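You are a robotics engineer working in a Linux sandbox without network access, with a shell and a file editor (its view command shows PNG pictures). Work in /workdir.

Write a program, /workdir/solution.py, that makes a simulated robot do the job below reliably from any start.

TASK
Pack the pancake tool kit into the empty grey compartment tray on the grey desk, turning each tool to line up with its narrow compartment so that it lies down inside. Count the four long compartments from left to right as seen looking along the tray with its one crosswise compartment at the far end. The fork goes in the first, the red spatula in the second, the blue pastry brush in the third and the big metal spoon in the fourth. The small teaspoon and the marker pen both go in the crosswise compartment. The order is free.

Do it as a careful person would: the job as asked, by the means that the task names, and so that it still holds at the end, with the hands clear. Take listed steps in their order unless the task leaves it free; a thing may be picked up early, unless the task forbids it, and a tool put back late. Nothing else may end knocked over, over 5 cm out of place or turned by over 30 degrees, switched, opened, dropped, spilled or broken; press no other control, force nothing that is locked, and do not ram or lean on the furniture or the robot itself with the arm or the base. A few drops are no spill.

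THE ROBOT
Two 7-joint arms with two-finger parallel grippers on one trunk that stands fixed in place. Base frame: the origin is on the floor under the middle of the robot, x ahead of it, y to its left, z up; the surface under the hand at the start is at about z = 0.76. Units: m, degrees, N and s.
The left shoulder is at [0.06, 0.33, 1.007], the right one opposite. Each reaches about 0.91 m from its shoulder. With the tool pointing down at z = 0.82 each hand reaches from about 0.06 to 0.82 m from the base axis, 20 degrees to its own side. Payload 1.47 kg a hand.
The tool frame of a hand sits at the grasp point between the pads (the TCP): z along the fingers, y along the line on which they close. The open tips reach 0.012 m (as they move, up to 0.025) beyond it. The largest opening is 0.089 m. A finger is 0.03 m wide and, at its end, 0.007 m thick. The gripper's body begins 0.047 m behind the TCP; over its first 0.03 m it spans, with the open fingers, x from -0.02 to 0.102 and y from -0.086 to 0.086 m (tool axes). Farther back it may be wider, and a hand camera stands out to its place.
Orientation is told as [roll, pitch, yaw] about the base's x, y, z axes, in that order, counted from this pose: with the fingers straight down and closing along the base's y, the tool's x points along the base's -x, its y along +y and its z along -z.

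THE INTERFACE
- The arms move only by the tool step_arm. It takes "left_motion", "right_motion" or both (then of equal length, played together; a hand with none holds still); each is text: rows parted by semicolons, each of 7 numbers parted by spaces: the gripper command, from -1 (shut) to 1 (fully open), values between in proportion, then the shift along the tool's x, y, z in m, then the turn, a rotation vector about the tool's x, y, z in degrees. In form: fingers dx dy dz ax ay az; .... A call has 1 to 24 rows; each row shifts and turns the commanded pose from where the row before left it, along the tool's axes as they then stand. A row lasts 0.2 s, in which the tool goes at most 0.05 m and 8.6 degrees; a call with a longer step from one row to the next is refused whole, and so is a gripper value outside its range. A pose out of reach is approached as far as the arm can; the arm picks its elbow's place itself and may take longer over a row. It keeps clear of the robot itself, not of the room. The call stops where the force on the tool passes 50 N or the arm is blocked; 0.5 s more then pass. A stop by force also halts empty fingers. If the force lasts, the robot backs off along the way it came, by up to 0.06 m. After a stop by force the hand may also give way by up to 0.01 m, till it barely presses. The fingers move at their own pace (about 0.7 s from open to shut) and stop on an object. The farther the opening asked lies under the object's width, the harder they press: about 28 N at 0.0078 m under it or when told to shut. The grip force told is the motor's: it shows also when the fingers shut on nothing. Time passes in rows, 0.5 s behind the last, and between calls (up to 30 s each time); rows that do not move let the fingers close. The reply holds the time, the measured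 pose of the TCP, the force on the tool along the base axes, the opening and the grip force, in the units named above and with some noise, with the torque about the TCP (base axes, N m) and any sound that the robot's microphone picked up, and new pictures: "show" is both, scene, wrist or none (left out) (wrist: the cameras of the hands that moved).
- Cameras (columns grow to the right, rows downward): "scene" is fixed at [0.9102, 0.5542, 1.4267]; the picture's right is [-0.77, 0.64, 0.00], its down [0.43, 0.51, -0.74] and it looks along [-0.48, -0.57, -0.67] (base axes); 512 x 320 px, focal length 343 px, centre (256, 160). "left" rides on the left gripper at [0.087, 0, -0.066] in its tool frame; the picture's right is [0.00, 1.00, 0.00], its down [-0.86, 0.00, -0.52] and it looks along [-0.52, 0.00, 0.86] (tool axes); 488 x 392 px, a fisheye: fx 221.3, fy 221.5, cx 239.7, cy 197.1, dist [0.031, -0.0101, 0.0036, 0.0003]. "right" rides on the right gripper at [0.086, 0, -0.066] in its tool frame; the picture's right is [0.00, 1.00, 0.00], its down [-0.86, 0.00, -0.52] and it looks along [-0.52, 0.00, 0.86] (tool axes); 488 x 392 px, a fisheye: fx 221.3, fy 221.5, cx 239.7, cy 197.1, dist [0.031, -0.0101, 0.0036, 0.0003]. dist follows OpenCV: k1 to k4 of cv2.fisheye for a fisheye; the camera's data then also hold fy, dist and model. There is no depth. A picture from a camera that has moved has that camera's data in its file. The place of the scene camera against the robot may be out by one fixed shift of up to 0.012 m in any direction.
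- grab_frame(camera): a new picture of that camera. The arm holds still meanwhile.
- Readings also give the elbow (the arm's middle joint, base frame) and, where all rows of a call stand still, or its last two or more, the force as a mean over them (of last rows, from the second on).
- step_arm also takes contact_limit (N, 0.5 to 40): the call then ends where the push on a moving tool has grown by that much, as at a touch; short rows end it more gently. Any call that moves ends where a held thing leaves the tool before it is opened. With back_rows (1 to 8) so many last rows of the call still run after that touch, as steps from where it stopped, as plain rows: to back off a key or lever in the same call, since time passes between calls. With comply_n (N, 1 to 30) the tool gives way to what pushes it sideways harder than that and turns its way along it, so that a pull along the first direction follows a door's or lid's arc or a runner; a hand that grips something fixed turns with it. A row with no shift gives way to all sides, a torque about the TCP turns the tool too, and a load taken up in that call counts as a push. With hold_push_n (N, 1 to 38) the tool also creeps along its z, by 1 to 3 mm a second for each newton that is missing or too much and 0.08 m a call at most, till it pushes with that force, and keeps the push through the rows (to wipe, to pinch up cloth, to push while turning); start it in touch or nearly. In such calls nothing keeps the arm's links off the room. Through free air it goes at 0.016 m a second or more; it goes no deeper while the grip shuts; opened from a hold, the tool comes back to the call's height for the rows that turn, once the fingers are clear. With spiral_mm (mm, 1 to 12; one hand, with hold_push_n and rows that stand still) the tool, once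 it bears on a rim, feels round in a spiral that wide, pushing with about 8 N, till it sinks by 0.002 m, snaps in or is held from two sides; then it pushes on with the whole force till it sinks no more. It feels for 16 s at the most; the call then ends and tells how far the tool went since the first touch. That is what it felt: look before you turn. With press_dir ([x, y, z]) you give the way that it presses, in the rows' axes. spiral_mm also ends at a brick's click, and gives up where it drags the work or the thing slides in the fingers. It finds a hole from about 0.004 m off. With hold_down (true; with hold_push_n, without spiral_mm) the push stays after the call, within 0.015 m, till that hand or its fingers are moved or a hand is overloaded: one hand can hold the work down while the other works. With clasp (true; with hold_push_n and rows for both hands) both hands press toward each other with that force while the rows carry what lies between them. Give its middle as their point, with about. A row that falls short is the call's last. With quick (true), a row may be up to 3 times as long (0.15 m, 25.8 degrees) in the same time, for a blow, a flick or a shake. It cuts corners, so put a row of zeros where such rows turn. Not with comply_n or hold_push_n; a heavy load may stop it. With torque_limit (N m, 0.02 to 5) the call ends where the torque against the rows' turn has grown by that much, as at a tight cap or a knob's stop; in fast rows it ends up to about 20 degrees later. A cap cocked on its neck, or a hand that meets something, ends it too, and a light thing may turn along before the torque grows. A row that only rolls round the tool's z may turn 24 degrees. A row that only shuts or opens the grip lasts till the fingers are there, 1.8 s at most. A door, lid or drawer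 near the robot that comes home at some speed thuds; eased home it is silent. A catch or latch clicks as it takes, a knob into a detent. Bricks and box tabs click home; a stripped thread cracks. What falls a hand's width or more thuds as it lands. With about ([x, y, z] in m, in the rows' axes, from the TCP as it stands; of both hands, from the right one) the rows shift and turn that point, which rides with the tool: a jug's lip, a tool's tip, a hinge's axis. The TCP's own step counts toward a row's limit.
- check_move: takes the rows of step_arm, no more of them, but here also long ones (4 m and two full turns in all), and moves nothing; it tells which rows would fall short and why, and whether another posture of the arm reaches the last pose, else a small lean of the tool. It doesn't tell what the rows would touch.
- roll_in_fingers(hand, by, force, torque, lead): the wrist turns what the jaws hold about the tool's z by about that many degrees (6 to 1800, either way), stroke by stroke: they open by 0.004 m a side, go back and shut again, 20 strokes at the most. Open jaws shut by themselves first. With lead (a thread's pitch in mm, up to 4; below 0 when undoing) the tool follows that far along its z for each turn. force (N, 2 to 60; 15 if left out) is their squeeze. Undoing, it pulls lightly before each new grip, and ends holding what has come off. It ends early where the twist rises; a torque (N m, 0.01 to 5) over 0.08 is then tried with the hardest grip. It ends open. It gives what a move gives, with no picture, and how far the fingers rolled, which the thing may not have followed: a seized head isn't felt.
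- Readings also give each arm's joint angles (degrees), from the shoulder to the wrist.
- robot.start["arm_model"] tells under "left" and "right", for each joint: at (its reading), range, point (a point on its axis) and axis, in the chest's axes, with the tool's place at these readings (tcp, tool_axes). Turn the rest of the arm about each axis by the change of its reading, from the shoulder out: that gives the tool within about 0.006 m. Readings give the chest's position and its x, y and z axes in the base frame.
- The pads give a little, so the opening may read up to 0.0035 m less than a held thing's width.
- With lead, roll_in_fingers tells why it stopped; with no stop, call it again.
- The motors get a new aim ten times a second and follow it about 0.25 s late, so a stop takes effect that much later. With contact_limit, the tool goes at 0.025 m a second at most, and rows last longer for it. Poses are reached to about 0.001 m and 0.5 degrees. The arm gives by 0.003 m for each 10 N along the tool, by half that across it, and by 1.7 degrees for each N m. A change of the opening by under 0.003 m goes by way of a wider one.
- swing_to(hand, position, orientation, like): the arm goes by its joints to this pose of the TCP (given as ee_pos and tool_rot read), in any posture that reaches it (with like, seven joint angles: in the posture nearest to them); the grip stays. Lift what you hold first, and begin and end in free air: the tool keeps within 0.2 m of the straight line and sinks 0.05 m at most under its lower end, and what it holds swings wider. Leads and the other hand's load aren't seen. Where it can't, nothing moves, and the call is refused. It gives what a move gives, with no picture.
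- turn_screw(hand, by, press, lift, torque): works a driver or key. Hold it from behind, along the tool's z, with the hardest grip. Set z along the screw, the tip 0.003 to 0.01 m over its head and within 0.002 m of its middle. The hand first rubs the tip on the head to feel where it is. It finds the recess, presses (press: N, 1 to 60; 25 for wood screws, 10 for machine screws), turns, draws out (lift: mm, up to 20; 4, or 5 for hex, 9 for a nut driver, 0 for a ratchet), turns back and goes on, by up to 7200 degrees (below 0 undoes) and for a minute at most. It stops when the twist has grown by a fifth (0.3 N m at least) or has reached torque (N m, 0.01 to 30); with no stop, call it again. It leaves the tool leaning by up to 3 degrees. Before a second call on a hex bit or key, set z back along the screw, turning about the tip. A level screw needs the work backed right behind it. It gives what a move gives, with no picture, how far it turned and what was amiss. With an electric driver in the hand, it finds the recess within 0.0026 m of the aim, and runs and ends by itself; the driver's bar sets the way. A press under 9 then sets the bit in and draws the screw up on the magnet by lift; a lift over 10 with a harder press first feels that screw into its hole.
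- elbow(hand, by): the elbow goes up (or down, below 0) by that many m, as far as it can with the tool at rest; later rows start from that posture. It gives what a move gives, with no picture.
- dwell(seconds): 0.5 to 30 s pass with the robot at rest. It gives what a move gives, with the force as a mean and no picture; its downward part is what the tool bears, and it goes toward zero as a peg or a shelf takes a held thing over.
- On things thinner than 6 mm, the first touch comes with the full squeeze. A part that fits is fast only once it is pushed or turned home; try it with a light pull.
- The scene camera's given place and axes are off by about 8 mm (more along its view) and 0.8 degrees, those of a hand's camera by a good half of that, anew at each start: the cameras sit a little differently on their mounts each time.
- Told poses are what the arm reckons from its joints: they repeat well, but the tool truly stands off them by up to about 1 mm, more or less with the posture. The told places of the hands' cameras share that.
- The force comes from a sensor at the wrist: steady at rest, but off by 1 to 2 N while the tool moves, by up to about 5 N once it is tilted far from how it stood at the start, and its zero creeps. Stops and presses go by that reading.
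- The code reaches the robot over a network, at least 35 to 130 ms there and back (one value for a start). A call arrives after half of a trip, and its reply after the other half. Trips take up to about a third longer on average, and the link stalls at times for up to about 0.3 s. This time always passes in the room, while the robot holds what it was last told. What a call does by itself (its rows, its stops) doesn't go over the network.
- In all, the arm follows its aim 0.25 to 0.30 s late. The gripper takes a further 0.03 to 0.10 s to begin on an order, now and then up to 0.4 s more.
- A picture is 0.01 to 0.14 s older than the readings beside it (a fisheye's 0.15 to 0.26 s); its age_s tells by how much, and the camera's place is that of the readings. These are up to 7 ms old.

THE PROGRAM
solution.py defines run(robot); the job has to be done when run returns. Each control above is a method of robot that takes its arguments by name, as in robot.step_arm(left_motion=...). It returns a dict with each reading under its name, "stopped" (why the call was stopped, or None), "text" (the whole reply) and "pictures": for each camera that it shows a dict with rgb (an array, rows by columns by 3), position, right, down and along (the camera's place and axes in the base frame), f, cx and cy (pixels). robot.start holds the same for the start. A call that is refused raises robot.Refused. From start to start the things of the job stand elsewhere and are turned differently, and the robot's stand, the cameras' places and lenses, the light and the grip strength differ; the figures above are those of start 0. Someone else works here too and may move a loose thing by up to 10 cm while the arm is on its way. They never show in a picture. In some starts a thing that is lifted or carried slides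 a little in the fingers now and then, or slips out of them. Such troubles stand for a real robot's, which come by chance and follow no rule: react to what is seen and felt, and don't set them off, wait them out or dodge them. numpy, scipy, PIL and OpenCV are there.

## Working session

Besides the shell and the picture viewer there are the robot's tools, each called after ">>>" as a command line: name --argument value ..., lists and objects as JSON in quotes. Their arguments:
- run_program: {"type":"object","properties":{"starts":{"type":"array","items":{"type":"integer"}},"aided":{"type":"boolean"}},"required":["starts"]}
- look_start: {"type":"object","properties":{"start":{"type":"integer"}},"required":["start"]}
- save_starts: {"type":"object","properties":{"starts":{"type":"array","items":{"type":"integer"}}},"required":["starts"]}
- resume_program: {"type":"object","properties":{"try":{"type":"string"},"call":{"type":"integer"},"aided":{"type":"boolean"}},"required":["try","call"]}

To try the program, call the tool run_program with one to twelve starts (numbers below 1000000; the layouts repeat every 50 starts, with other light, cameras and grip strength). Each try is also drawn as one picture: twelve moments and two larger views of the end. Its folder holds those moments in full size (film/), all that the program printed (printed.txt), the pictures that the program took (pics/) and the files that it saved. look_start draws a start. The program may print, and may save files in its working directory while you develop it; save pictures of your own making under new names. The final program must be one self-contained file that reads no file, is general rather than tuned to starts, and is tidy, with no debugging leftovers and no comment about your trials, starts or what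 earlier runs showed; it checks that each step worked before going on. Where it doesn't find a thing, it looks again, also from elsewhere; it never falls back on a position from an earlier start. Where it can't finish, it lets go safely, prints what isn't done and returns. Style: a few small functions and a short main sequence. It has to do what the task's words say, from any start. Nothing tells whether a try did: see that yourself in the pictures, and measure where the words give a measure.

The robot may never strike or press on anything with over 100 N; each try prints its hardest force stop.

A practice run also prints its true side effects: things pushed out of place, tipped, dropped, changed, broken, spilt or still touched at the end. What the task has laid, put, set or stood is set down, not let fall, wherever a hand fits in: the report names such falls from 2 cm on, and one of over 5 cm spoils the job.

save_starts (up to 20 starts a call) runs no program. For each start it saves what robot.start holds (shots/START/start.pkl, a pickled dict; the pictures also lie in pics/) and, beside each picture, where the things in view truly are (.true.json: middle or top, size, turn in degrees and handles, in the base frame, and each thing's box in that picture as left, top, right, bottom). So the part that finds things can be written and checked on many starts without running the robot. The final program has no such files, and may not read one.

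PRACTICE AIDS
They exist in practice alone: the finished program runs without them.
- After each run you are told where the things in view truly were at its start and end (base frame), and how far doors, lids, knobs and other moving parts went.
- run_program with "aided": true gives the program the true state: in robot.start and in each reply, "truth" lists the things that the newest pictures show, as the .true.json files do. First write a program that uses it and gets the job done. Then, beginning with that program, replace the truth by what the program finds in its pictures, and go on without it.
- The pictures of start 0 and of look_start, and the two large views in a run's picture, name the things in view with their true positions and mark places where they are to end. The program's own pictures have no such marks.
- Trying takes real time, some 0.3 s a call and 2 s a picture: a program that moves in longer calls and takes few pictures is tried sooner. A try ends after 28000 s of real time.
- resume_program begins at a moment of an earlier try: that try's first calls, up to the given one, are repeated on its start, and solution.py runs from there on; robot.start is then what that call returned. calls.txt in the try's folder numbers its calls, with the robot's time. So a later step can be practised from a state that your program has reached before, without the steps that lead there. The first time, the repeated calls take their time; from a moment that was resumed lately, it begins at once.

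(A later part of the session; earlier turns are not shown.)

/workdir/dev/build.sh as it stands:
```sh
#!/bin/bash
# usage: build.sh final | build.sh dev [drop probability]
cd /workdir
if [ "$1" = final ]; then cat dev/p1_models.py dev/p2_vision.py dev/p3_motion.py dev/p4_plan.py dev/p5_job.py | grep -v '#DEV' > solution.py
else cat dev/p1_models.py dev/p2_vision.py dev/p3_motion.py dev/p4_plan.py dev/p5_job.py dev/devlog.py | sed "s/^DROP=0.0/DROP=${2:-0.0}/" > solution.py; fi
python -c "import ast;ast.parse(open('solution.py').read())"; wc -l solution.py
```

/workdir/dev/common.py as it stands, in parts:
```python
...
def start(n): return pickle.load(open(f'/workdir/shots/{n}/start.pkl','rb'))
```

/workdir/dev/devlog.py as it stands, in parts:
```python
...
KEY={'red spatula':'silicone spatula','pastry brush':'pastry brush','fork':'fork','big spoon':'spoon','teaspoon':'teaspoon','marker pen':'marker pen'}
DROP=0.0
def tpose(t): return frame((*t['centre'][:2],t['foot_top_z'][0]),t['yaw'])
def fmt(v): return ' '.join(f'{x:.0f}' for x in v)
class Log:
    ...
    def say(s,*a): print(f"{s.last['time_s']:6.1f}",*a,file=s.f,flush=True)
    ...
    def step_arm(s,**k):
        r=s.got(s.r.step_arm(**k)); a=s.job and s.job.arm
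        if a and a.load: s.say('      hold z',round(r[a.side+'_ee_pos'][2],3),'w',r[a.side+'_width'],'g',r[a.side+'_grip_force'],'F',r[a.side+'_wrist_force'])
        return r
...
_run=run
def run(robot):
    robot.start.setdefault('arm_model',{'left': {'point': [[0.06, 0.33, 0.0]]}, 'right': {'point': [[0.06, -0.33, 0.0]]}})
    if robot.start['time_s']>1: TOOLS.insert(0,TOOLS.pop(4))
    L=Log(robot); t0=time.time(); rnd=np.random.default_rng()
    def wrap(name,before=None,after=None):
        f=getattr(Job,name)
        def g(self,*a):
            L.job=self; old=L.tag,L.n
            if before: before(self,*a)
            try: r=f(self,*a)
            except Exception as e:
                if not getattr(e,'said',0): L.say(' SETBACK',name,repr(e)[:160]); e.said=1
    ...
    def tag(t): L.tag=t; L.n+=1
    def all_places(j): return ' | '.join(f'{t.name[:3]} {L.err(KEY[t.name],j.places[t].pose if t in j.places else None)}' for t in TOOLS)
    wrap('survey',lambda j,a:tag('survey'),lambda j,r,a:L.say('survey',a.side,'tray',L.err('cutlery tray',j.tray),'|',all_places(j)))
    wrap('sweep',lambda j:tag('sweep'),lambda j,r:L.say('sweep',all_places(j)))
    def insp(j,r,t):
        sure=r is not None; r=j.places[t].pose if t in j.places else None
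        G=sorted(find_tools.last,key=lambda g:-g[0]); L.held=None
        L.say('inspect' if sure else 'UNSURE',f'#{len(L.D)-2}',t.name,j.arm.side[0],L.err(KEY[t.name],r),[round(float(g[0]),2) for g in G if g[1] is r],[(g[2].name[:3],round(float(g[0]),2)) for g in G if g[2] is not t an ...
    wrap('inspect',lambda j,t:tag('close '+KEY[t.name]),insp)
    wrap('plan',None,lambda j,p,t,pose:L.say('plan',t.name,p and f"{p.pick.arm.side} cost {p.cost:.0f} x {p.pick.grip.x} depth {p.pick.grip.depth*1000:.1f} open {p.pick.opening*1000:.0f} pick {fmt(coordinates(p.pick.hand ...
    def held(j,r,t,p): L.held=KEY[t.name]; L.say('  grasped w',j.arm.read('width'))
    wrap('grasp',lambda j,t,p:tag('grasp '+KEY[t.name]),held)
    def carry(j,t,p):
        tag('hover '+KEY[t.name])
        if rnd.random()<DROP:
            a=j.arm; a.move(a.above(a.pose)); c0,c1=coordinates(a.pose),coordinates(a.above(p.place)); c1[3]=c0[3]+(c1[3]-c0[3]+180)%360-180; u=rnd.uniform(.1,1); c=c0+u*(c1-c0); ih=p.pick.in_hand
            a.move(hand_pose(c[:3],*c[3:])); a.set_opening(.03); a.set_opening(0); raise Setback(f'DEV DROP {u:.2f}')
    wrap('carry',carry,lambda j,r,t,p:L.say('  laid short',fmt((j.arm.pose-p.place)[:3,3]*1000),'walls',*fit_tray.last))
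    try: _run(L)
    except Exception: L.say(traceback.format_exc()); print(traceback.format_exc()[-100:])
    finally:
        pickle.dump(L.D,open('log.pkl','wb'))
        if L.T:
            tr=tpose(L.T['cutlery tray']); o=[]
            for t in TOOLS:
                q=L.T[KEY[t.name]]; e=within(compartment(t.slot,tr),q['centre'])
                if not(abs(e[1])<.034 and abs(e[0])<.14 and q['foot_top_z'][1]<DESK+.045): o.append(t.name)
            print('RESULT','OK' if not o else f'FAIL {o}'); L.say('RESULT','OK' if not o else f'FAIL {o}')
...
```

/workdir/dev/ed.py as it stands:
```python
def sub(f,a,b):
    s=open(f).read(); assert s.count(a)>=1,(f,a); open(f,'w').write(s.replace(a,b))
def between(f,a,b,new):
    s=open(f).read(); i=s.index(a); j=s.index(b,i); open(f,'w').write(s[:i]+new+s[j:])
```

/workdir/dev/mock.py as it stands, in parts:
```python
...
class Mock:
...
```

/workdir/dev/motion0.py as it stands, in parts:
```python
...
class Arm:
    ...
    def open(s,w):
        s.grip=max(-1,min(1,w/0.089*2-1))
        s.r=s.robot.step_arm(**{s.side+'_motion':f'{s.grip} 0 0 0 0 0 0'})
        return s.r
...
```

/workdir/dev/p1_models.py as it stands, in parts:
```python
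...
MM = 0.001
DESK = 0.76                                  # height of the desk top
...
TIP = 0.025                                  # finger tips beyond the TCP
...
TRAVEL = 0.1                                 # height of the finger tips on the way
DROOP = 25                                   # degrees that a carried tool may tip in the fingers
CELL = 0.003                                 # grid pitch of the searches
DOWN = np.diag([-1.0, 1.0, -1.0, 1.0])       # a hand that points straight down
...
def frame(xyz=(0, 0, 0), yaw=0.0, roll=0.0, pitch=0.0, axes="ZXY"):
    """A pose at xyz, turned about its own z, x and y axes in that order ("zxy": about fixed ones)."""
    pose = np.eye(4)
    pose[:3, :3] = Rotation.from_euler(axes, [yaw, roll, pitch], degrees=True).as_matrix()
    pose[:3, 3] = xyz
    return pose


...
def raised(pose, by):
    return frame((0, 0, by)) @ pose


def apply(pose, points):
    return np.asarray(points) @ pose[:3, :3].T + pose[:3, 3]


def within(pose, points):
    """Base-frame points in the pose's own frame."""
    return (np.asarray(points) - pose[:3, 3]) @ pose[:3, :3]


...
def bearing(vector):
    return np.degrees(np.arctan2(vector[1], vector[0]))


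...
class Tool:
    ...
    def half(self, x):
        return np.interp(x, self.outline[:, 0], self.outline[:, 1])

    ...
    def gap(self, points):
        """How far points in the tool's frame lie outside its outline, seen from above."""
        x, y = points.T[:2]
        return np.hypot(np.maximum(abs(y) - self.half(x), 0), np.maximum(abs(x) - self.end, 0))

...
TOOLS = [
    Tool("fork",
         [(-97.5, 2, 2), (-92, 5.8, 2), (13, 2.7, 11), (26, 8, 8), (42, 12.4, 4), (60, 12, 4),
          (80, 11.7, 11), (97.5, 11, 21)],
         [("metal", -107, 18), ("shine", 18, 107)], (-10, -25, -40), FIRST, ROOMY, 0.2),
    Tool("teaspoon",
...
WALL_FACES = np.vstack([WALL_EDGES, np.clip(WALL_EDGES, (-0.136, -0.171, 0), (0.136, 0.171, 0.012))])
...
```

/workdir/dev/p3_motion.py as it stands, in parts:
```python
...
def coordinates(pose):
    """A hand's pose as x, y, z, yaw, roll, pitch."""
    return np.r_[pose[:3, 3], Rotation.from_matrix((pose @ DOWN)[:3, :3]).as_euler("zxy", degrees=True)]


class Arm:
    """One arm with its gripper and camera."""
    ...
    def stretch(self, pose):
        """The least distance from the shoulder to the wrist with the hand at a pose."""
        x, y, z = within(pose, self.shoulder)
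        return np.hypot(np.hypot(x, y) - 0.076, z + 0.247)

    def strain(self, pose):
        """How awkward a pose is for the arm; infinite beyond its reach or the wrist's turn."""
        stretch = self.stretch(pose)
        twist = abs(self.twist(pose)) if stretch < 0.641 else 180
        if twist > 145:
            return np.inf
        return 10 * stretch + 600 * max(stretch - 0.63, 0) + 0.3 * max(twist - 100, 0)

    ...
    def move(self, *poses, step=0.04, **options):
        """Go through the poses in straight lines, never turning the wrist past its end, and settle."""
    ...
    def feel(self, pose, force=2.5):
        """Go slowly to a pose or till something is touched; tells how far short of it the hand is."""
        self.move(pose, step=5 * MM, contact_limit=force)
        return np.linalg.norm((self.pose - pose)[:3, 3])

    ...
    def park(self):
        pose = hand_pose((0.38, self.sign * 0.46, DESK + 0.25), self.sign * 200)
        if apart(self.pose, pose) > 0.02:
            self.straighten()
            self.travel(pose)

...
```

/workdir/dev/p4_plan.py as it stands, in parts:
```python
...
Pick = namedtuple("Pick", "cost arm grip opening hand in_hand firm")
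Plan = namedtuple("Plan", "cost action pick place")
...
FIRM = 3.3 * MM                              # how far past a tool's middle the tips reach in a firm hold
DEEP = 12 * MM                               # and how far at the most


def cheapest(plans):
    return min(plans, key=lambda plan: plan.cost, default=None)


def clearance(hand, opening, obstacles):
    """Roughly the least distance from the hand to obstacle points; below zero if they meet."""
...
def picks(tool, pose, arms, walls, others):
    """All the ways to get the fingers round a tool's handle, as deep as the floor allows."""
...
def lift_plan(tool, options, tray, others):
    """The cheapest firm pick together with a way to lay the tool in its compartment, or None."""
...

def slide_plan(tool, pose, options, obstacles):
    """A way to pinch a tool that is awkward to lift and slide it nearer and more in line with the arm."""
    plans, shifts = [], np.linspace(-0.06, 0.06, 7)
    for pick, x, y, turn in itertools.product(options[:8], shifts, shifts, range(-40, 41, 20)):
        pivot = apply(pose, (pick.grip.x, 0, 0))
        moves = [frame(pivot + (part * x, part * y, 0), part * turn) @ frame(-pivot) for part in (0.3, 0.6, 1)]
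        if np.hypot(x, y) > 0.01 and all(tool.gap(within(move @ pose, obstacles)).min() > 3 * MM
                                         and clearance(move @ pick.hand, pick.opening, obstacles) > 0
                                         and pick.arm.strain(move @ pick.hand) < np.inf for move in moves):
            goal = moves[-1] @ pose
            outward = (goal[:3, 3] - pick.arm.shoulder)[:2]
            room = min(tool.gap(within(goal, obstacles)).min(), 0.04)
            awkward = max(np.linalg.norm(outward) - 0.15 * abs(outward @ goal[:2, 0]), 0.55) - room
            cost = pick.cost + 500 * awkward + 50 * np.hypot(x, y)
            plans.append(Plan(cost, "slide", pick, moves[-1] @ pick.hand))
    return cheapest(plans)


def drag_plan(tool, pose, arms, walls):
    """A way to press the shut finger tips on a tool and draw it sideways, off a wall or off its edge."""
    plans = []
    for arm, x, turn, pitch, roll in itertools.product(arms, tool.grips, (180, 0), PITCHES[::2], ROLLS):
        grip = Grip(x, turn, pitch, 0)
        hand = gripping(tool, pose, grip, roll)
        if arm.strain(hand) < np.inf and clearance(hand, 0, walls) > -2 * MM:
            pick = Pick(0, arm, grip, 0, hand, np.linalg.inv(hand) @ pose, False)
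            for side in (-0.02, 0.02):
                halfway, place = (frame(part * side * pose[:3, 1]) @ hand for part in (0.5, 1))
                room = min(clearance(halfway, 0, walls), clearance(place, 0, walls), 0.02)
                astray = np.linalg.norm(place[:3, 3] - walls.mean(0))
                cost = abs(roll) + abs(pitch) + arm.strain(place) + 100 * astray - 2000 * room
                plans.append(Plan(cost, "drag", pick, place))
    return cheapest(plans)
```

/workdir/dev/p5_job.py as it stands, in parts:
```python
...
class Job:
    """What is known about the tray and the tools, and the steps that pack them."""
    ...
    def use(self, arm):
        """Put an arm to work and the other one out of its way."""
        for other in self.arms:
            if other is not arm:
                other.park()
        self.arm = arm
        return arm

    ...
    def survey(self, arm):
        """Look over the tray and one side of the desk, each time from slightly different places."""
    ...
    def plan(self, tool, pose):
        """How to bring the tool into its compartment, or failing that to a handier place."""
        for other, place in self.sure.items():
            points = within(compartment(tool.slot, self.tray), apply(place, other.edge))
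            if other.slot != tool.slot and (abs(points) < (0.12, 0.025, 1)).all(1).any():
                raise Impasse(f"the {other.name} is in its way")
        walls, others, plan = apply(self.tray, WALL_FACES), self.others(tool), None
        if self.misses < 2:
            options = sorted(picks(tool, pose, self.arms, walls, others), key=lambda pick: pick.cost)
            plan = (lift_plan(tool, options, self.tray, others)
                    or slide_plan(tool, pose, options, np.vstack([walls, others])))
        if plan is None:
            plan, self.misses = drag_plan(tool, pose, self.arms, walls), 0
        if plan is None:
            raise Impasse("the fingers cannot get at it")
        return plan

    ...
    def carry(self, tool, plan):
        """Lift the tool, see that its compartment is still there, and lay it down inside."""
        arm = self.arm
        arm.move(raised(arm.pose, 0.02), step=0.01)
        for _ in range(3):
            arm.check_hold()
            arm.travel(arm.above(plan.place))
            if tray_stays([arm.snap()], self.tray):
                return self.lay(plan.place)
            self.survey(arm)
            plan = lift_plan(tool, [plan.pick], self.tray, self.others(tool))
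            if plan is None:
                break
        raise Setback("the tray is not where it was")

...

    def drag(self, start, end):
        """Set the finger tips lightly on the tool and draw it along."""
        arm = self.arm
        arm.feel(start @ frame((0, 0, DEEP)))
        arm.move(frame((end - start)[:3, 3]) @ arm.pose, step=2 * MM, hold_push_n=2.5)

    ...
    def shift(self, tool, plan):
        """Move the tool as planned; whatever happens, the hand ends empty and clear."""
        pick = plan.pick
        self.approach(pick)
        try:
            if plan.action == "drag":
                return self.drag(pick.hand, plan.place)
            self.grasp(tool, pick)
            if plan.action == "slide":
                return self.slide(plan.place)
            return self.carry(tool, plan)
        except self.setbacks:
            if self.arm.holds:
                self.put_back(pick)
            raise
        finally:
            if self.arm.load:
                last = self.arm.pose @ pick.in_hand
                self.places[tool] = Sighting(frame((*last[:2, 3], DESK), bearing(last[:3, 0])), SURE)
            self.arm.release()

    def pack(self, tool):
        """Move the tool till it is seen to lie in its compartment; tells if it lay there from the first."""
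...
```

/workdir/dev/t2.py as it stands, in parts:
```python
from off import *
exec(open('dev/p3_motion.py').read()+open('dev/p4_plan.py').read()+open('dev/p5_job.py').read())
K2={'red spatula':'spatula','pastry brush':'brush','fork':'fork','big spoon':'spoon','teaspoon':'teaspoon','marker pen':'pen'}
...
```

```bash
cd /workdir && cp solution.py solution_v1_final.py && mkdir -p dev_bak4 && cp dev/p1_models.py dev/p2_vision.py dev/p3_motion.py dev/p4_plan.py dev/p5_job.py dev/devlog.py dev_bak4/ && cd dev && python - <<'E'
from ed import *
sub('p4_plan.py','''def slide_plan(tool, pose, options, obstacles):''','''def beside_tray(tool, pick, tray, others):
    """How far the hand can bring a tool toward the tray, and so off the desk's edges, before it has to rise."""
    obstacles = np.vstack([apply(tray, WALL_FACES), others])
    hand, step = pick.hand, frame((tray - pick.hand)[:3, 3] * (0.01, 0.01, 0))
    for _ in range(100):
        ahead = step @ hand
        room = min(tool.gap(within(ahead @ pick.in_hand, obstacles)).min(),
                   clearance(ahead, pick.opening, obstacles))
        if room < 0.012 or pick.arm.strain(ahead) == np.inf:
            break
        hand = ahead
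    return hand


def slide_plan(tool, pose, options, obstacles):''')
sub('p4_plan.py','''def drag_plan(tool, pose, arms, walls):''','''def rake_plan(tool, pose, arms, walls):
    """A way to hook the shut finger tips over a tool that lies far out, and draw it nearer."""
    if any(np.linalg.norm((pose[:3, 3] - arm.shoulder)[:2]) < FAR for arm in arms):
        return None
    plans = []
    for arm, x, lean, pull in itertools.product(arms, np.linspace(-0.8, 0.8, 17) * tool.end,
                                                range(20, 56, 5), (0.06, 0.03)):
        spot = apply(pose, (x, 0, 0))
        outward = frame(spot, bearing(spot - arm.shoulder))
        hook = frame((tool.half(x) + 8 * MM, 0, 0), 180, pitch=lean) @ DOWN @ frame((0.015, 0, -TIP))
        hand, place = outward @ hook, outward @ frame((-pull, 0, 0)) @ hook
        if arm.strain(hand) < np.inf and min(clearance(hand, 0, walls), clearance(place, 0, walls)) > 5 * MM:
            pick = Pick(0, arm, None, 0, hand, None, False)
            plans.append(Plan(500 * abs(x) + lean + arm.strain(hand) - 500 * pull, "rake", pick, place))
    return cheapest(plans)


def drag_plan(tool, pose, arms, walls):''')
sub('p4_plan.py','''DEEP = 12 * MM                               # and how far at the most
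''','''DEEP = 12 * MM                               # and how far at the most
FAR = 0.75                                   # from this far off a shoulder, the hand has to lean out
''')
sub('p5_job.py','''            plan, self.misses = drag_plan(tool, pose, self.arms, walls), 0
''','''            plan = rake_plan(tool, pose, self.arms, walls) or drag_plan(tool, pose, self.arms, walls)
            self.misses = 0
''')
sub('p5_job.py','''        """Lift the tool, see that its compartment is still there, and lay it down inside."""
        arm = self.arm
        arm.move(raised(arm.pose, 0.02), step=0.01)
''','''        """Bring the tool low over the desk to the tray, see that this is still there, and lay it inside."""
        arm, beside = self.arm, beside_tray(tool, plan.pick, self.tray, self.others(tool))
        arm.move(raised(arm.pose, 0.02), raised(beside, 0.02), step=0.015)
''')
sub('p5_job.py','''    def drag(self, start, end):''','''    def rake(self, start, end):
        """Set the finger tips down behind the tool and draw it along the desk."""
        arm = self.arm
        arm.move(raised(start, 0.03), step=0.02)
        arm.feel(raised(start, -5 * MM))
        arm.feel(frame((end - start)[:3, 3]) @ arm.pose, force=12)

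    def drag(self, start, end):''')
sub('p5_job.py','''            if plan.action == "drag":
''','''            if plan.action == "rake":
                return self.rake(pick.hand, plan.place)
            if plan.action == "drag":
''')
sub('devlog.py','''f"{p.pick.arm.side} cost {p.cost:.0f} x {p.pick.grip.x} depth {p.pick.grip.depth*1000:.1f} open''','''f"{p.pick.arm.side} cost {p.cost:.0f} x {within(pose,apply(p.pick.hand,(0,0,TIP)))[0]:.3f} depth {p.pick.grip.depth*1000 if p.pick.grip else 0:.1f} open''')
sub('devlog.py','''    if robot.start['time_s']>1: TOOLS.insert(0,TOOLS.pop(4))
''','')
sub('devlog.py','''        if a and a.load: s.say('      hold z',round(r[a.side+'_ee_pos'][2],3),''','''        if a and (a.load or s.tag=='rake'): s.say('      hold',r[a.side+'_ee_pos'],fmt(r[a.side+'_joint angles']),''')
sub('devlog.py','''    try: _run(L)
''','''    wrap('rake',lambda j,a,b:tag('rake'))
    def only(L):
        job=Job(L); job.arms[0].park(); job.survey(job.arms[1]); job.use_nearer=lambda pose: job.use(job.arms[1])
        for k in ONLY: job.pack(TOOLS[k])
    try: only(L) if ONLY else _run(L)
''')
sub('devlog.py','DROP=0.0\n','DROP=0.0\nONLY=[]\n')
E
cat > t19.py <<'E'
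from mock import *
M=Mock(46,0); arms=[Arm(M,'left'),Arm(M,'right')]; tool=TOOLS[2]; walls=apply(M.tray,WALL_FACES); others=np.zeros((0,3))
for x,y,yaw in [(.863,-.227,77),(.911,-.141,74),(.96,-.23,77),(.96,-.23,97),(.94,-.23,97),(.92,-.23,97),(.96,-.23,7),(.96,-.23,187),(.93,-.06,164),(.93,-.06,110),(.93,-.06,50)]:
    pose=frame((x,y,DESK),yaw); t=time.time()
    o=sorted(picks(tool,pose,arms,walls,others),key=lambda p:p.cost)
    out=[]
    for p in (lift_plan(tool,o,M.tray,others),slide_plan(tool,pose,o,walls),rake_plan(tool,pose,arms,walls)):
        if p: out.append((p.action,p.pick.arm.side,np.round(1000*within(pose,apply(p.pick.hand,(0,0,TIP)))),np.round(coordinates(p.pick.hand)[3:]),np.round(1000*(p.place-p.pick.hand)[:2,3]),round(p.pick.arm.stretch(p.pick.hand),3)))
    print(x,y,yaw,round(np.hypot(x-.06,y+.33),3),out)
for n in (47,0,26,45,31,13):
    M=Mock(n,0); arms=[Arm(M,'left'),Arm(M,'right')]; walls=apply(M.tray,WALL_FACES); o=[]
    for k,tool in enumerate(TOOLS):
        others=np.reshape([apply(M.P[t],t.edge) for t in TOOLS[k+1:]],(-1,3)); pose=M.P[tool]
        p=lift_plan(tool,sorted(picks(tool,pose,arms,walls,others),key=lambda p:p.cost),M.tray,others)
        t=time.time()
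        if p: o.append((tool.name[:3],np.round(1000*pose[:2,3]),np.round(1000*(beside_tray(tool,p.pick,M.tray,others)-p.pick.hand)[:2,3]),round(time.time()-t,2)))
    print(n,*[' '.join(map(str,r)) for r in o],sep=' | ')
E
python t19.py
```

```text
0.863 -0.227 77 0.81 [('lift', 'right', array([ 5., -1., 11.]), array([-102.,    7.,  -23.]), array([-223.,  192.]), np.float64(0.634)), ('slide', 'right', array([ 5., -1., 11.]), array([-102.,    7.,  -23.]), array([-60., -14.]), np.float64(0.634)), ('rake', 'right', array([  9., -23.,   7.]), array([-174.,    4.,  -30.]), array([-60.,  -8.]), np.float64(0.634))]
0.911 -0.141 74 0.872 [('rake', 'right', array([  0., -18.,  12.]), array([-173.,   10.,  -54.]), array([-59., -12.]), np.float64(0.637))]
0.96 -0.23 77 0.906 []
0.96 -0.23 97 0.906 []
0.94 -0.23 97 0.886 []
0.92 -0.23 97 0.866 [('rake', 'right', array([ -0., -21.,  11.]), array([-176.,    5.,  -50.]), array([-60.,  -7.]), np.float64(0.641))]
0.96 -0.23 7 0.906 [('rake', 'right', array([-33.,  -0.,  11.]), array([-176.,    4.,  -45.]), array([-60.,  -7.]), np.float64(0.634))]
0.96 -0.23 187 0.906 [('rake', 'right', array([40.,  0., 11.]), array([-176.,    4.,  -45.]), array([-60.,  -7.]), np.float64(0.628))]
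0.93 -0.06 164 0.911 [('rake', 'right', array([ 47., -21.,  11.]), array([-167.,   15.,  -48.]), array([-28., -10.]), np.float64(0.638))]
0.93 -0.06 110 0.911 []
0.93 -0.06 50 0.911 [('rake', 'right', array([-38., -13.,  11.]), array([-170.,   12.,  -49.]), array([-58., -16.]), np.float64(0.641))]
47 | for [ 379. -193.] [0. 0.] 0.0 | tea [ 412. -305.] [18. 88.] 0.01 | big [ 775. -162.] [-54.  30.] 0.01 | red [485. 323.] [ -0. -13.] 0.0 | pas [436. 204.] [ 1. -8.] 0.0 | mar [783. 171.] [-58. -33.] 0.01
0 | for [ 450. -210.] [0. 0.] 0.0 | tea [ 497. -296.] [18. 63.] 0.01 | big [ 793. -208.] [0. 0.] 0.0 | red [500. 300.] [  8. -30.] 0.0 | pas [450. 210.] [0. 0.] 0.0 | mar [788. 145.] [0. 0.] 0.0
26 | for [ 246. -124.] [30. 13.] 0.0 | tea [ 292. -297.] [37. 48.] 0.0 | big [ 780. -114.] [0. 0.] 0.0 | red [394. 282.] [ 3. -9.] 0.0 | pas [350. 210.] [ 36. -55.] 0.0 | mar [744.  66.] [-17.  -7.] 0.0
45 | for [ 350. -210.] [0. 0.] 0.0 | tea [ 316. -263.] [21. 34.] 0.0 | big [ 649. -279.] [-23.  39.] 0.0 | red [421. 298.] [  5. -24.] 0.0 | pas [350. 210.] [0. 0.] 0.0 | mar [543. 216.] [0. 0.] 0.0
31 | for [ 400. -260.] [0. 0.] 0.0 | tea [ 440. -355.] [23. 76.] 0.0 | big [ 848. -270.] [-53.  38.] 0.0 | red [450. 250.] [ 18. -66.] 0.0 | pas [275.  54.] [ 51. -23.] 0.0 | mar [807. 106.] [0. 0.] 0.0
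13 | for [268. -86.] [0. 0.] 0.0 | tea [ 424. -234.] [16. 63.] 0.01 | big [781. -68.] [0. 0.] 0.0 | red [454. 348.] [ 1. -9.] 0.0 | pas [350. 260.] [0. 0.] 0.0 | mar [570. 260.] [ -8. -24.] 0.0
```

```bash
cd /workdir/dev && python - <<'E'
from ed import *
between('p4_plan.py','def beside_tray(','def slide_plan(','''def beside_tray(tool, pick, tray, others):
    """The hand's pose once it has brought a tool low over the desk, away from its edges, up to the tray."""
    obstacles = np.vstack([apply(tray, WALL_FACES), others])
    hand, step = raised(pick.hand, LOW), frame((tray - pick.hand)[:3, 3] * (0.01, 0.01, 0))
    for _ in range(100):
        ahead = step @ hand
        room = min(tool.gap(within(ahead @ pick.in_hand, obstacles)).min(),
                   clearance(ahead, pick.opening, obstacles))
        if room < 0.012 or pick.arm.strain(ahead) == np.inf:
            break
        hand = ahead
    return hand


''')
between('p4_plan.py','def rake_plan(','def drag_plan(','''def rake_plan(tool, pose, arms, walls):
    """A way to set the shut finger tips behind a tool that lies far out, or else on it, and draw it nearer."""
    if any(np.linalg.norm((pose[:3, 3] - arm.shoulder)[:2]) < FAR for arm in arms):
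        return None
    plans, spots = [], np.linspace(-0.8, 0.8, 17) * tool.end
    for arm, x, lean, behind, pull in itertools.product(arms, spots, range(20, 56, 5), (1, 0), (0.06, 0.03)):
        spot = apply(pose, (x, 0, 0))
        outward = frame(spot, bearing(spot - arm.shoulder))
        hook = frame((behind * (tool.half(x) + 8 * MM), 0, 0), 180, pitch=lean) @ DOWN @ frame((0.015, 0, -TIP))
        hand, place = outward @ hook, outward @ frame((-pull, 0, 0)) @ hook
        if arm.strain(hand) < np.inf and min(clearance(hand, 0, walls), clearance(place, 0, walls)) > 5 * MM:
            cost = 500 * (abs(x) - pull) + lean - 40 * behind + arm.strain(hand)
            plans.append(Plan(cost, "rake", Pick(0, arm, None, 0, hand, None, False), place))
    return cheapest(plans)


''')
sub('p5_job.py','arm.move(raised(arm.pose, 0.02), raised(beside, 0.02), step=0.015)','arm.move(raised(arm.pose, LOW), beside, step=0.015)')
sub('p1_models.py','''DROOP = 25 ''','''LOW = 0.02                                   # height of a carried tool over the open desk
DROOP = 25 ''')
E
python t19.py | cut -c1-260; python mock.py 0 35 46 47; cd ..; dev/build.sh dev; sed -i 's/^ONLY=\[\]/ONLY=[2]/' solution.py; grep -n "^ONLY" solution.py
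```

```text
0.863 -0.227 77 0.81 [('lift', 'right', array([ 5., -1., 11.]), array([-102.,    7.,  -23.]), array([-223.,  192.]), np.float64(0.634)), ('slide', 'right', array([ 5., -1., 11.]), array([-102.,    7.,  -23.]), array([-60., -14.]), np.float64(0.634)), ('rake', 
0.911 -0.141 74 0.872 [('rake', 'right', array([  0., -18.,  12.]), array([-173.,   10.,  -54.]), array([-59., -12.]), np.float64(0.637))]
0.96 -0.23 77 0.906 []
0.96 -0.23 97 0.906 []
0.94 -0.23 97 0.886 []
0.92 -0.23 97 0.866 [('rake', 'right', array([ -0., -21.,  11.]), array([-176.,    5.,  -50.]), array([-60.,  -7.]), np.float64(0.641))]
0.96 -0.23 7 0.906 [('rake', 'right', array([-33.,  -0.,  11.]), array([-176.,    4.,  -45.]), array([-60.,  -7.]), np.float64(0.634))]
0.96 -0.23 187 0.906 [('rake', 'right', array([40.,  0., 11.]), array([-176.,    4.,  -45.]), array([-60.,  -7.]), np.float64(0.628))]
0.93 -0.06 164 0.911 [('rake', 'right', array([ 47., -21.,  11.]), array([-167.,   15.,  -48.]), array([-28., -10.]), np.float64(0.638))]
0.93 -0.06 110 0.911 []
0.93 -0.06 50 0.911 [('rake', 'right', array([-38., -13.,  11.]), array([-170.,   12.,  -49.]), array([-58., -16.]), np.float64(0.641))]
47 | for [ 379. -193.] [0. 0.] 0.0 | tea [ 412. -305.] [18. 88.] 0.01 | big [ 775. -162.] [-63.  34.] 0.0 | red [485. 323.] [ -0. -13.] 0.0 | pas [436. 204.] [  2. -17.] 0.0 | mar [783. 171.] [-58. -33.] 0.01
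0 | for [ 450. -210.] [0. 0.] 0.0 | tea [ 497. -296.] [18. 63.] 0.01 | big [ 793. -208.] [-27.  26.] 0.0 | red [500. 300.] [ 10. -36.] 0.0 | pas [450. 210.] [0. 0.] 0.0 | mar [788. 145.] [-14. -10.] 0.0
26 | for [ 246. -124.] [40. 17.] 0.01 | tea [ 292. -297.] [43. 56.] 0.01 | big [ 780. -114.] [-39.  11.] 0.0 | red [394. 282.] [  4. -12.] 0.0 | pas [350. 210.] [ 39. -60.] 0.0 | mar [744.  66.] [-25. -10.] 0.0
45 | for [ 350. -210.] [0. 0.] 0.0 | tea [ 316. -263.] [28. 45.] 0.0 | big [ 649. -279.] [-23.  39.] 0.0 | red [421. 298.] [  6. -30.] 0.0 | pas [350. 210.] [0. 0.] 0.0 | mar [543. 216.] [0. 0.] 0.0
31 | for [ 400. -260.] [0. 0.] 0.0 | tea [ 440. -355.] [25. 85.] 0.01 | big [ 848. -270.] [-115.   82.] 0.01 | red [450. 250.] [ 21. -78.] 0.01 | pas [275.  54.] [ 61. -28.] 0.01 | mar [807. 106.] [-79. -46.] 0.01
13 | for [268. -86.] [0. 0.] 0.0 | tea [ 424. -234.] [16. 63.] 0.01 | big [781. -68.] [-30.  11.] 0.0 | red [454. 348.] [ 1. -9.] 0.0 | pas [350. 260.] [ 5. -7.] 0.0 | mar [570. 260.] [-12. -35.] 0.0
0 137 6 0.6384
pastry brush: it slipped out of the fingers
35 157 6 0.6394
46 127 6 0.6413
teaspoon: it slipped out of the fingers
47 141 6 0.6398
1208 solution.py
1126:ONLY=[2]
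```

>>> resume_program --try "022_start246" --call 87 --aided true

```text
start 246: the program ran to its end; ended at 490 s after 65 calls; force stops 0; side effects: none; picture: runs/023_start246/film.png
truly, at the start (base frame, m): fork middle [0.323, -0.097, 0.771], turned -87.0 degrees; cutlery top [0.428, -0.033, 0.764], turned 0.0 degrees; silicone spatula middle [0.483, 0.301, 0.766], turned 8.0 degrees; cutlery top [0.496, -0.033, 0.764], turned 0.0 degrees; pastry brush middle [0.4, 0.21, 0.766], turned 0.0 degrees; cutlery top [0.564, -0.033, 0.764], turned 0.0 degrees; spoon middle [0.863, -0.227, 0.769], turned 77.0 degrees; cutlery top [0.632, -0.033, 0.764], turned 0.0 degrees; teaspoon middle [0.571, -0.286, 0.767], turned -45.0 degrees; cutlery top [0.53, 0.138, 0.764], turned 0.0 degrees; marker pen middle [0.77, 0.134, 0.769], turned 61.0 degrees; cutlery tray middle [0.53, 0.0, 0.785], turned 0.0 degrees
truly, at the end (base frame, m): fork middle [0.428, -0.029, 0.775], turned -90.0 degrees; cutlery top [0.428, -0.033, 0.764], turned 0.0 degrees; silicone spatula middle [0.483, 0.301, 0.766], turned 8.0 degrees; cutlery top [0.496, -0.033, 0.764], turned 0.0 degrees; pastry brush middle [0.4, 0.21, 0.766], turned 0.0 degrees; cutlery top [0.564, -0.033, 0.764], turned 0.0 degrees; spoon middle [0.631, -0.034, 0.773], turned 93.0 degrees; cutlery top [0.632, -0.033, 0.764], turned 0.0 degrees; teaspoon middle [0.581, 0.145, 0.771], turned -5.0 degrees; cutlery top [0.53, 0.138, 0.764], turned 0.0 degrees; marker pen middle [0.77, 0.134, 0.769], turned 61.0 degrees; cutlery tray middle [0.53, 0.0, 0.785], turned 0.0 degrees; bottle cap middle [0.698, 0.615, 1.075], turned 20.0 degrees; water bottle middle [0.698, 0.615, 0.92], turned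 20.0 degrees
big spoon: it slipped out of the fingers
RESULT FAIL ['red spatula', 'pastry brush', 'marker pen']
```

```bash
cd /workdir; cut -c1-240 runs/023_start246/dev.txt
```

```text
 321.6 survey right tray err 0 1 0 yaw 0.1 | for err -2 1 0 yaw -0.7 | tea err -0 -2 6 yaw -2.0 | big err 8 -3 2 yaw -1.0 slope -6 tilt 14 z [0.755, 0.783] | red None | pas None | mar err 8 3 0 yaw 1.6
 351.1 inspect #5 big spoon r err 2 1 5 yaw 2.1 slope 0 tilt 14 z [0.755, 0.783] [0.3] [('tea', 0.29)] 
 351.1 plan big spoon right cost 1 x -0.000 depth 0.0 open 0 pick -173 10 -54 place -173 10 -54 RAKE -59 -13
 365.4       hold [0.9089, -0.1475, 0.8168] 7 77 7 47 -29 2 22 w 0.0 g 23.1 F [-0.3, -0.5, 0.2]
 367.4    STOP rake stopped in row 7 (right hand): the force on the tool changed by as much as was asked; the 
 367.4       hold [0.9088, -0.1474, 0.7957] 7 81 7 43 -29 2 21 w 0.0 g 23.0 F [-0.1, -0.7, 0.4]
 370.9    MOVED rake spoon [0.91, -0.14, 0.769] 74.0 -> [0.88, -0.131, 0.769] 49.0
 370.9       hold [0.8502, -0.1601, 0.7954] 15 64 -11 75 -26 -16 32 w 0.0 g 23.3 F [-0.1, -0.5, 0.3]
 379.9 UNSURE #7 big spoon r err 2 -0 0 yaw -0.6 [0.4] [('tea', 0.27)] 
 388.5 inspect #9 big spoon r err 2 -1 0 yaw 0.4 [0.39] [('tea', 0.27)] 
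 388.5 plan big spoon right cost 48 x -0.011 depth -1.6 open 25 pick -135 24 -28 place -90 36 0 
 400.6   grasped w 0.0092
 403.3    STOP hover spoon stopped in row 10 (right hand): the held thing left the tool; the commanded pose is now th
 403.3       hold [0.7941, -0.1175, 0.8116] -16 62 41 78 -31 21 -27 w 0.0 g 22.7 F [-0.3, -0.2, 0.3]
 403.3  SETBACK carry Setback('it slipped out of the fingers')
 410.6 UNSURE #11 big spoon r None [] [('big', 0.33)] 
 423.9    swing right -30 -18 54 122 15 69 -73 -> 18 -10 11 123 2 67 -62 1.9
 434.1 sweep for err 3 1 0 yaw -0.6 | tea err -0 -2 6 yaw -2.0 | big err 2 -0 6 yaw -2.6 slope 0 tilt 17 z [0.754, 0.784] | red err 1 1 0 yaw -1.0 | pas err -1 1 0 yaw 0.3 | mar err 8 3 0 yaw 1.6
 457.4 inspect #18 big spoon r err 2 -1 6 yaw -1.2 slope 0 tilt 17 z [0.754, 0.784] [0.28] [('tea', 0.31)] 
 457.4 plan big spoon right cost 35 x -0.009 depth 2.0 open 25 pick -135 22 -21 place -90 30 0 
 469.5   grasped w 0.0087
 472.6       hold [0.7396, -0.0939, 0.8102] 0 47 21 88 6 22 -42 w 0.0087 g 27.7 F [0.2, -0.4, -0.1]
 476.3       hold [0.6326, -0.0534, 0.8871] -13 36 38 96 11 45 -80 w 0.0087 g 27.6 F [-0.2, -0.5, -0.1]
 481.4    STOP hover spoon stopped in row 21 (right hand): the force on the tool changed by as much as was asked; the
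 481.4       hold [0.6327, -0.0541, 0.7946] -10 45 35 98 8 35 -82 w 0.0087 g 27.4 F [0.2, -0.5, 1.1]
 481.4   laid short 0 -1 0 walls [140.  72.] [144.  86.]
 482.5       hold [0.6326, -0.0541, 0.7945] -10 45 35 98 8 35 -82 w 0.0185 g 0.2 F [-0.2, -0.3, 0.3]
 490.1 inspect #21 big spoon r err 1 -1 6 yaw -1.7 slope 0 tilt 17 z [0.758, 0.788] [0.28] [('tea', 0.23)] PACKED
 490.1 RESULT FAIL ['red spatula', 'pastry brush', 'marker pen']
 490.1 pictures 23 real 396 cpu 83
```

View /workdir/runs/023_start246/film.png

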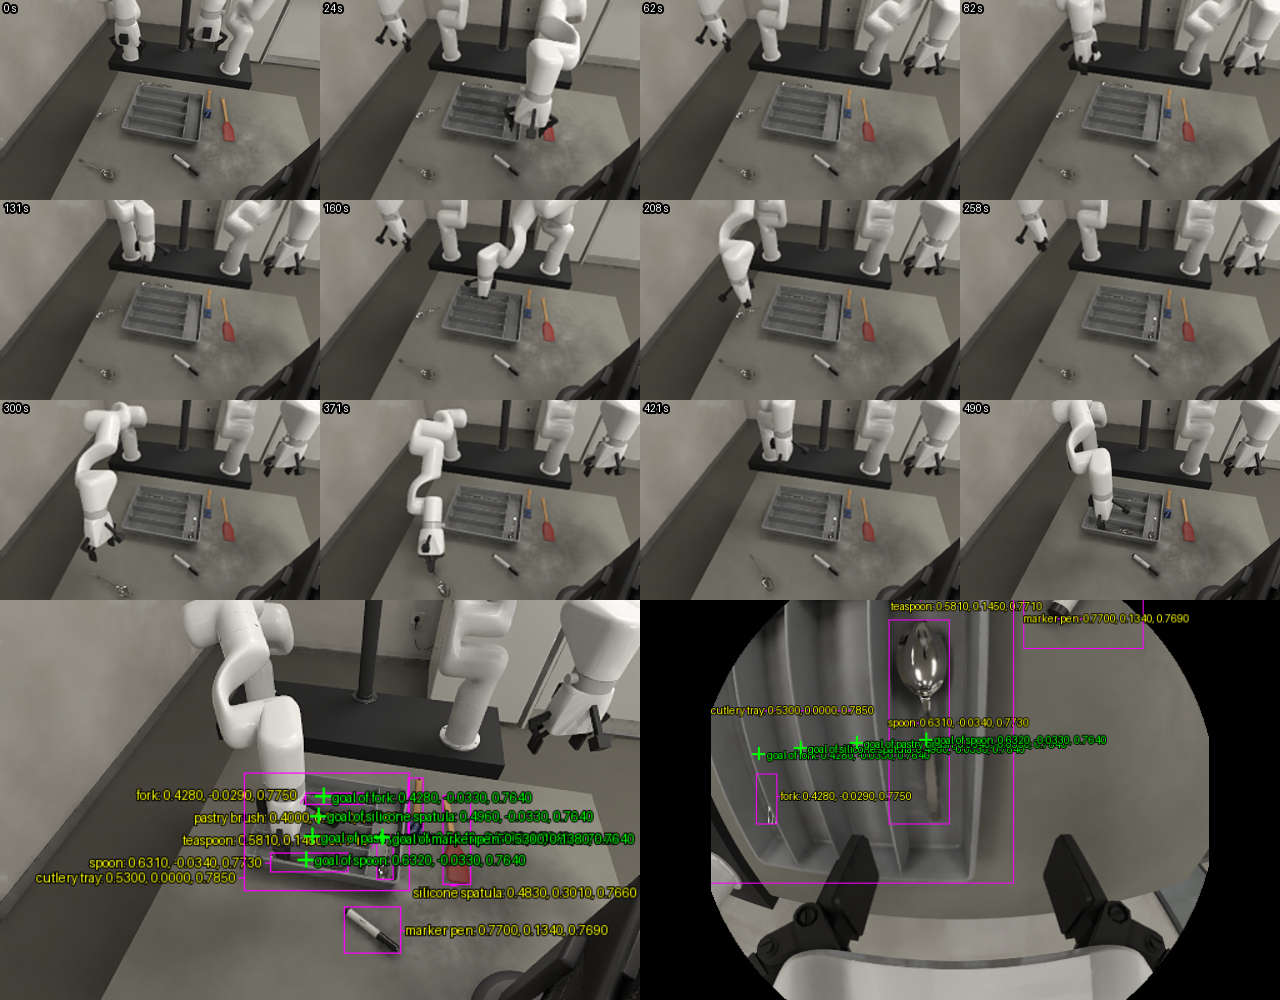

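```bash
cd /workdir/dev; cat > t20.py <<'E'
from mock import *
import glob
rows=[]
for f in sorted(glob.glob('/workdir/runs/0[012]*/dev.txt')):
    run=f.split('/')[-2]
    if run<'010': continue
    cur=None
    for l in open(f):
        m=re.search(r'plan (.*?) (left|right) cost (\S+) x (\S+) depth (\S+) open \S+ pick (\S+) (\S+) (\S+) place \S+ (\S+) (\S+) *(\S*)',l)
        if m: cur=dict(run=run,tool=m[1],x=float(m[4]),depth=float(m[5]),lean=round(np.hypot(float(m[7]),float(m[8]))),pitch=round(np.hypot(float(m[9]),float(m[10]))),kind=m[11],got=False,slip=False,dev=False); rows.append(cur)
        elif cur and 'grasped' in l: cur['got']=True
        elif cur and cur['got'] and 'DEV DROP' in l: cur['dev']=True
        elif cur and cur['got'] and ('left the tool' in l or 'slipped' in l): cur['slip']=True
        elif 'inspect' in l or 'UNSURE' in l: cur=None
R=[r for r in rows if r['got'] and not r['kind'] and not r['dev']]
for t in TOOLS:
    for lo,hi in ((-9,4.5),(4.5,6.4),(6.4,20)):
        q=[r for r in R if r['tool']==t.name and lo<=r['depth']<hi]
        if q: print(t.name,(lo,hi),sum(r['slip'] for r in q),'/',len(q),[(r['run'][:3]+r['run'][9:],r['depth'],r['lean'],r['pitch']) for r in q if r['slip']])
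print([(r['depth'],r['lean'],r['pitch'],'SLIP' if r['slip'] else '') for r in sorted(R,key=lambda r:r['depth']) if r['tool']=='big spoon'])
for s in (152,185,188,159,170,155,194,181,158,174,187,169,240,241,242,243,247,248,249,245,201,213,226):
    M=Mock(s%50,0); arms=[Arm(M,'left'),Arm(M,'right')]; walls=apply(M.tray,WALL_FACES); o=[]
    for k in (1,2):
        tool=TOOLS[k]; others=np.reshape([apply(M.P[t],t.edge) for t in TOOLS[k+1:]],(-1,3)); pose=M.P[tool]
        p=lift_plan(tool,sorted(picks(tool,pose,arms,walls,others),key=lambda p:p.cost),M.tray,others)
        o.append(p and f"x {p.pick.grip.x*1000:.0f} depth {p.pick.grip.depth*1000:.1f} pitch {p.pick.grip.pitch} lean {np.hypot(*coordinates(p.pick.hand)[4:]):.0f}")
    print(s,o,{152:'tea',155:'tea+big',170:'tea+big',240:'big',247:'tea'}.get(s,''))
E
python t20.py
```

```text
fork (-9, 4.5) 0 / 3 []
fork (4.5, 6.4) 0 / 11 []
fork (6.4, 20) 6 / 44 [('01044', 8.0, 0, 0), ('01112', 8.0, 0, 0), ('01213', 8.0, 0, 0), ('01523', 12.0, 19, 0), ('01789', 8.0, 0, 0), ('01899', 8.0, 0, 0)]
teaspoon (-9, 4.5) 0 / 1 []
teaspoon (4.5, 6.4) 0 / 4 []
teaspoon (6.4, 20) 5 / 42 [('01523', 8.3, 0, 0), ('01527', 8.3, 0, 0), ('01527', 8.3, 0, 0), ('01892', 8.3, 0, 0), ('01897', 8.3, 0, 0)]
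big spoon (-9, 4.5) 2 / 20 [('018103', 4.4, 30, 30), ('023246', -1.6, 37, 36)]
big spoon (4.5, 6.4) 0 / 5 []
big spoon (6.4, 20) 5 / 32 [('01212', 8.3, 12, 12), ('01789', 8.3, 12, 12), ('01789', 8.3, 12, 12), ('01897', 9.8, 6, 6), ('01898', 7.0, 18, 18)]
red spatula (-9, 4.5) 0 / 1 []
red spatula (4.5, 6.4) 0 / 3 []
red spatula (6.4, 20) 3 / 48 [('01020', 7.0, 0, 0), ('01211', 7.0, 0, 0), ('01527', 12.0, 2, 0)]
pastry brush (-9, 4.5) 0 / 2 []
pastry brush (4.5, 6.4) 7 / 50 [('01523', 6.0, 0, 0), ('018103', 6.0, 0, 0), ('01897', 6.0, 0, 0), ('01897', 6.0, 0, 0), ('01899', 6.0, 0, 0), ('01899', 6.0, 0, 0), ('02099', 6.0, 0, 0)]
marker pen (-9, 4.5) 1 / 23 [('0105', 3.3, 15, 0)]
marker pen (4.5, 6.4) 1 / 7 [('01524', 5.5, 9, 0)]
marker pen (6.4, 20) 2 / 25 [('01210', 8.0, 0, 0), ('01779', 12.0, 27, 0)]
[(-1.7, 39, 36, ''), (-1.7, 39, 36, ''), (-1.6, 37, 36, 'SLIP'), (0.6, 28, 24, ''), (1.4, 28, 18, ''), (1.4, 27, 18, ''), (1.4, 28, 18, ''), (1.7, 24, 12, ''), (2.0, 30, 30, ''), (2.1, 23, 18, ''), (2.5, 29, 12, ''), (3.0, 37, 36, ''), (3.6, 19, 12, ''), (3.7, 21, 18, ''), (3.9, 25, 24, ''), (4.4, 30, 30, ''), (4.4, 30, 30, ''), (4.4, 30, 30, 'SLIP'), (4.4, 30, 30, ''), (4.4, 30, 30, ''), (4.6, 27, 0, ''), (5.6, 0, 0, ''), (5.7, 24, 24, ''), (5.7, 24, 24, ''), (5.7, 24, 24, ''), (6.6, 11, 6, ''), (7.0, 18, 18, ''), (7.0, 18, 18, ''), (7.0, 18, 18, 'SLIP'), (7.0, 18, 18, ''), (8.1, 10, 0, ''), (8.1, 10, 0, ''), (8.1, 10, 0, ''), (8.3, 12, 12, ''), (8.3, 12, 12, 'SLIP'), (8.3, 35, 12, ''), (8.3, 12, 12, ''), (8.3, 12, 12, 'SLIP'), (8.3, 12, 12, 'SLIP'), (9.7, 5, 0, ''), (9.7, 5, 0, ''), (9.7, 5, 0, ''), (9.8, 6, 6, 'SLIP'), (11.0, 0, 0, ''), (11.0, 0, 0, ''), (11.0, 0, 0, ''), (11.0, 0, 0, ''), (11.0, 0, 0, ''), (11.0, 0, 0, ''), (11.3, 0, 0, ''), (11.3, 0, 0, ''), (11.3, 0, 0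, ''), (11.3, 0, 0, ''), (11.3, 0, 0, ''), (11.3, 0, 0, ''), (11.3, 0, 0, ''), (12.0, 27, 0, '')]
152 ['x 0 depth 8.3 pitch 0 lean 0', 'x 5 depth 6.6 pitch -6 lean 12'] tea
185 ['x 0 depth 5.3 pitch 12 lean 12', 'x 5 depth 7.0 pitch 18 lean 18'] 
188 ['x 0 depth 6.7 pitch 6 lean 6', 'x 5 depth 11.3 pitch 0 lean 0'] 
159 ['x 0 depth 8.3 pitch 0 lean 0', 'x 5 depth 1.5 pitch 12 lean 29'] 
170 ['x 0 depth 8.3 pitch 0 lean 0', 'x 5 depth 4.6 pitch 0 lean 27'] tea+big
155 ['x 0 depth 6.7 pitch 6 lean 6', 'x 5 depth 5.7 pitch 24 lean 24'] tea+big
194 ['x 0 depth 8.3 pitch 0 lean 0', 'x 5 depth 0.7 pitch 30 lean 32'] 
181 ['x 0 depth 8.3 pitch 0 lean 0', 'x 5 depth 2.1 pitch 18 lean 23'] 
158 ['x 0 depth 8.3 pitch 0 lean 0', 'x 5 depth 11.3 pitch 0 lean 0'] 
174 ['x 0 depth 8.3 pitch 0 lean 0', 'x 5 depth 5.7 pitch 24 lean 24'] 
187 ['x 0 depth 8.3 pitch 0 lean 0', 'x 5 depth 11.3 pitch 0 lean 0'] 
169 ['x 0 depth 6.7 pitch -6 lean 6', 'x 5 depth 11.3 pitch 0 lean 0'] 
240 ['x 0 depth 8.3 pitch 0 lean 0', 'x 5 depth 3.9 pitch 24 lean 25'] big
241 ['x 0 depth 8.3 pitch 0 lean 0', 'x 5 depth 5.7 pitch 24 lean 24'] 
242 ['x 0 depth 8.3 pitch 0 lean 0', 'x 5 depth 9.7 pitch 0 lean 5'] 
243 ['x 0 depth 8.3 pitch 0 lean 0', 'x 5 depth 9.7 pitch 0 lean 5'] 
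247 ['x 0 depth 8.3 pitch 0 lean 0', 'x 5 depth 9.8 pitch 6 lean 6'] tea
248 ['x 0 depth 5.3 pitch 12 lean 12', 'x 5 depth 7.0 pitch 18 lean 18'] 
249 ['x 0 depth 8.3 pitch 0 lean 0', 'x 5 depth 4.4 pitch 30 lean 30'] 
245 ['x 0 depth 8.3 pitch 0 lean 0', 'x 5 depth 11.3 pitch 0 lean 0'] 
201 ['x 0 depth 8.3 pitch 0 lean 0', 'x 5 depth 7.0 pitch 18 lean 18'] 
213 ['x 0 depth 8.3 pitch 0 lean 0', 'x 5 depth 4.4 pitch 30 lean 30'] 
226 ['x 0 depth 8.3 pitch 0 lean 0', 'x 5 depth 8.1 pitch 0 lean 10'] 
```

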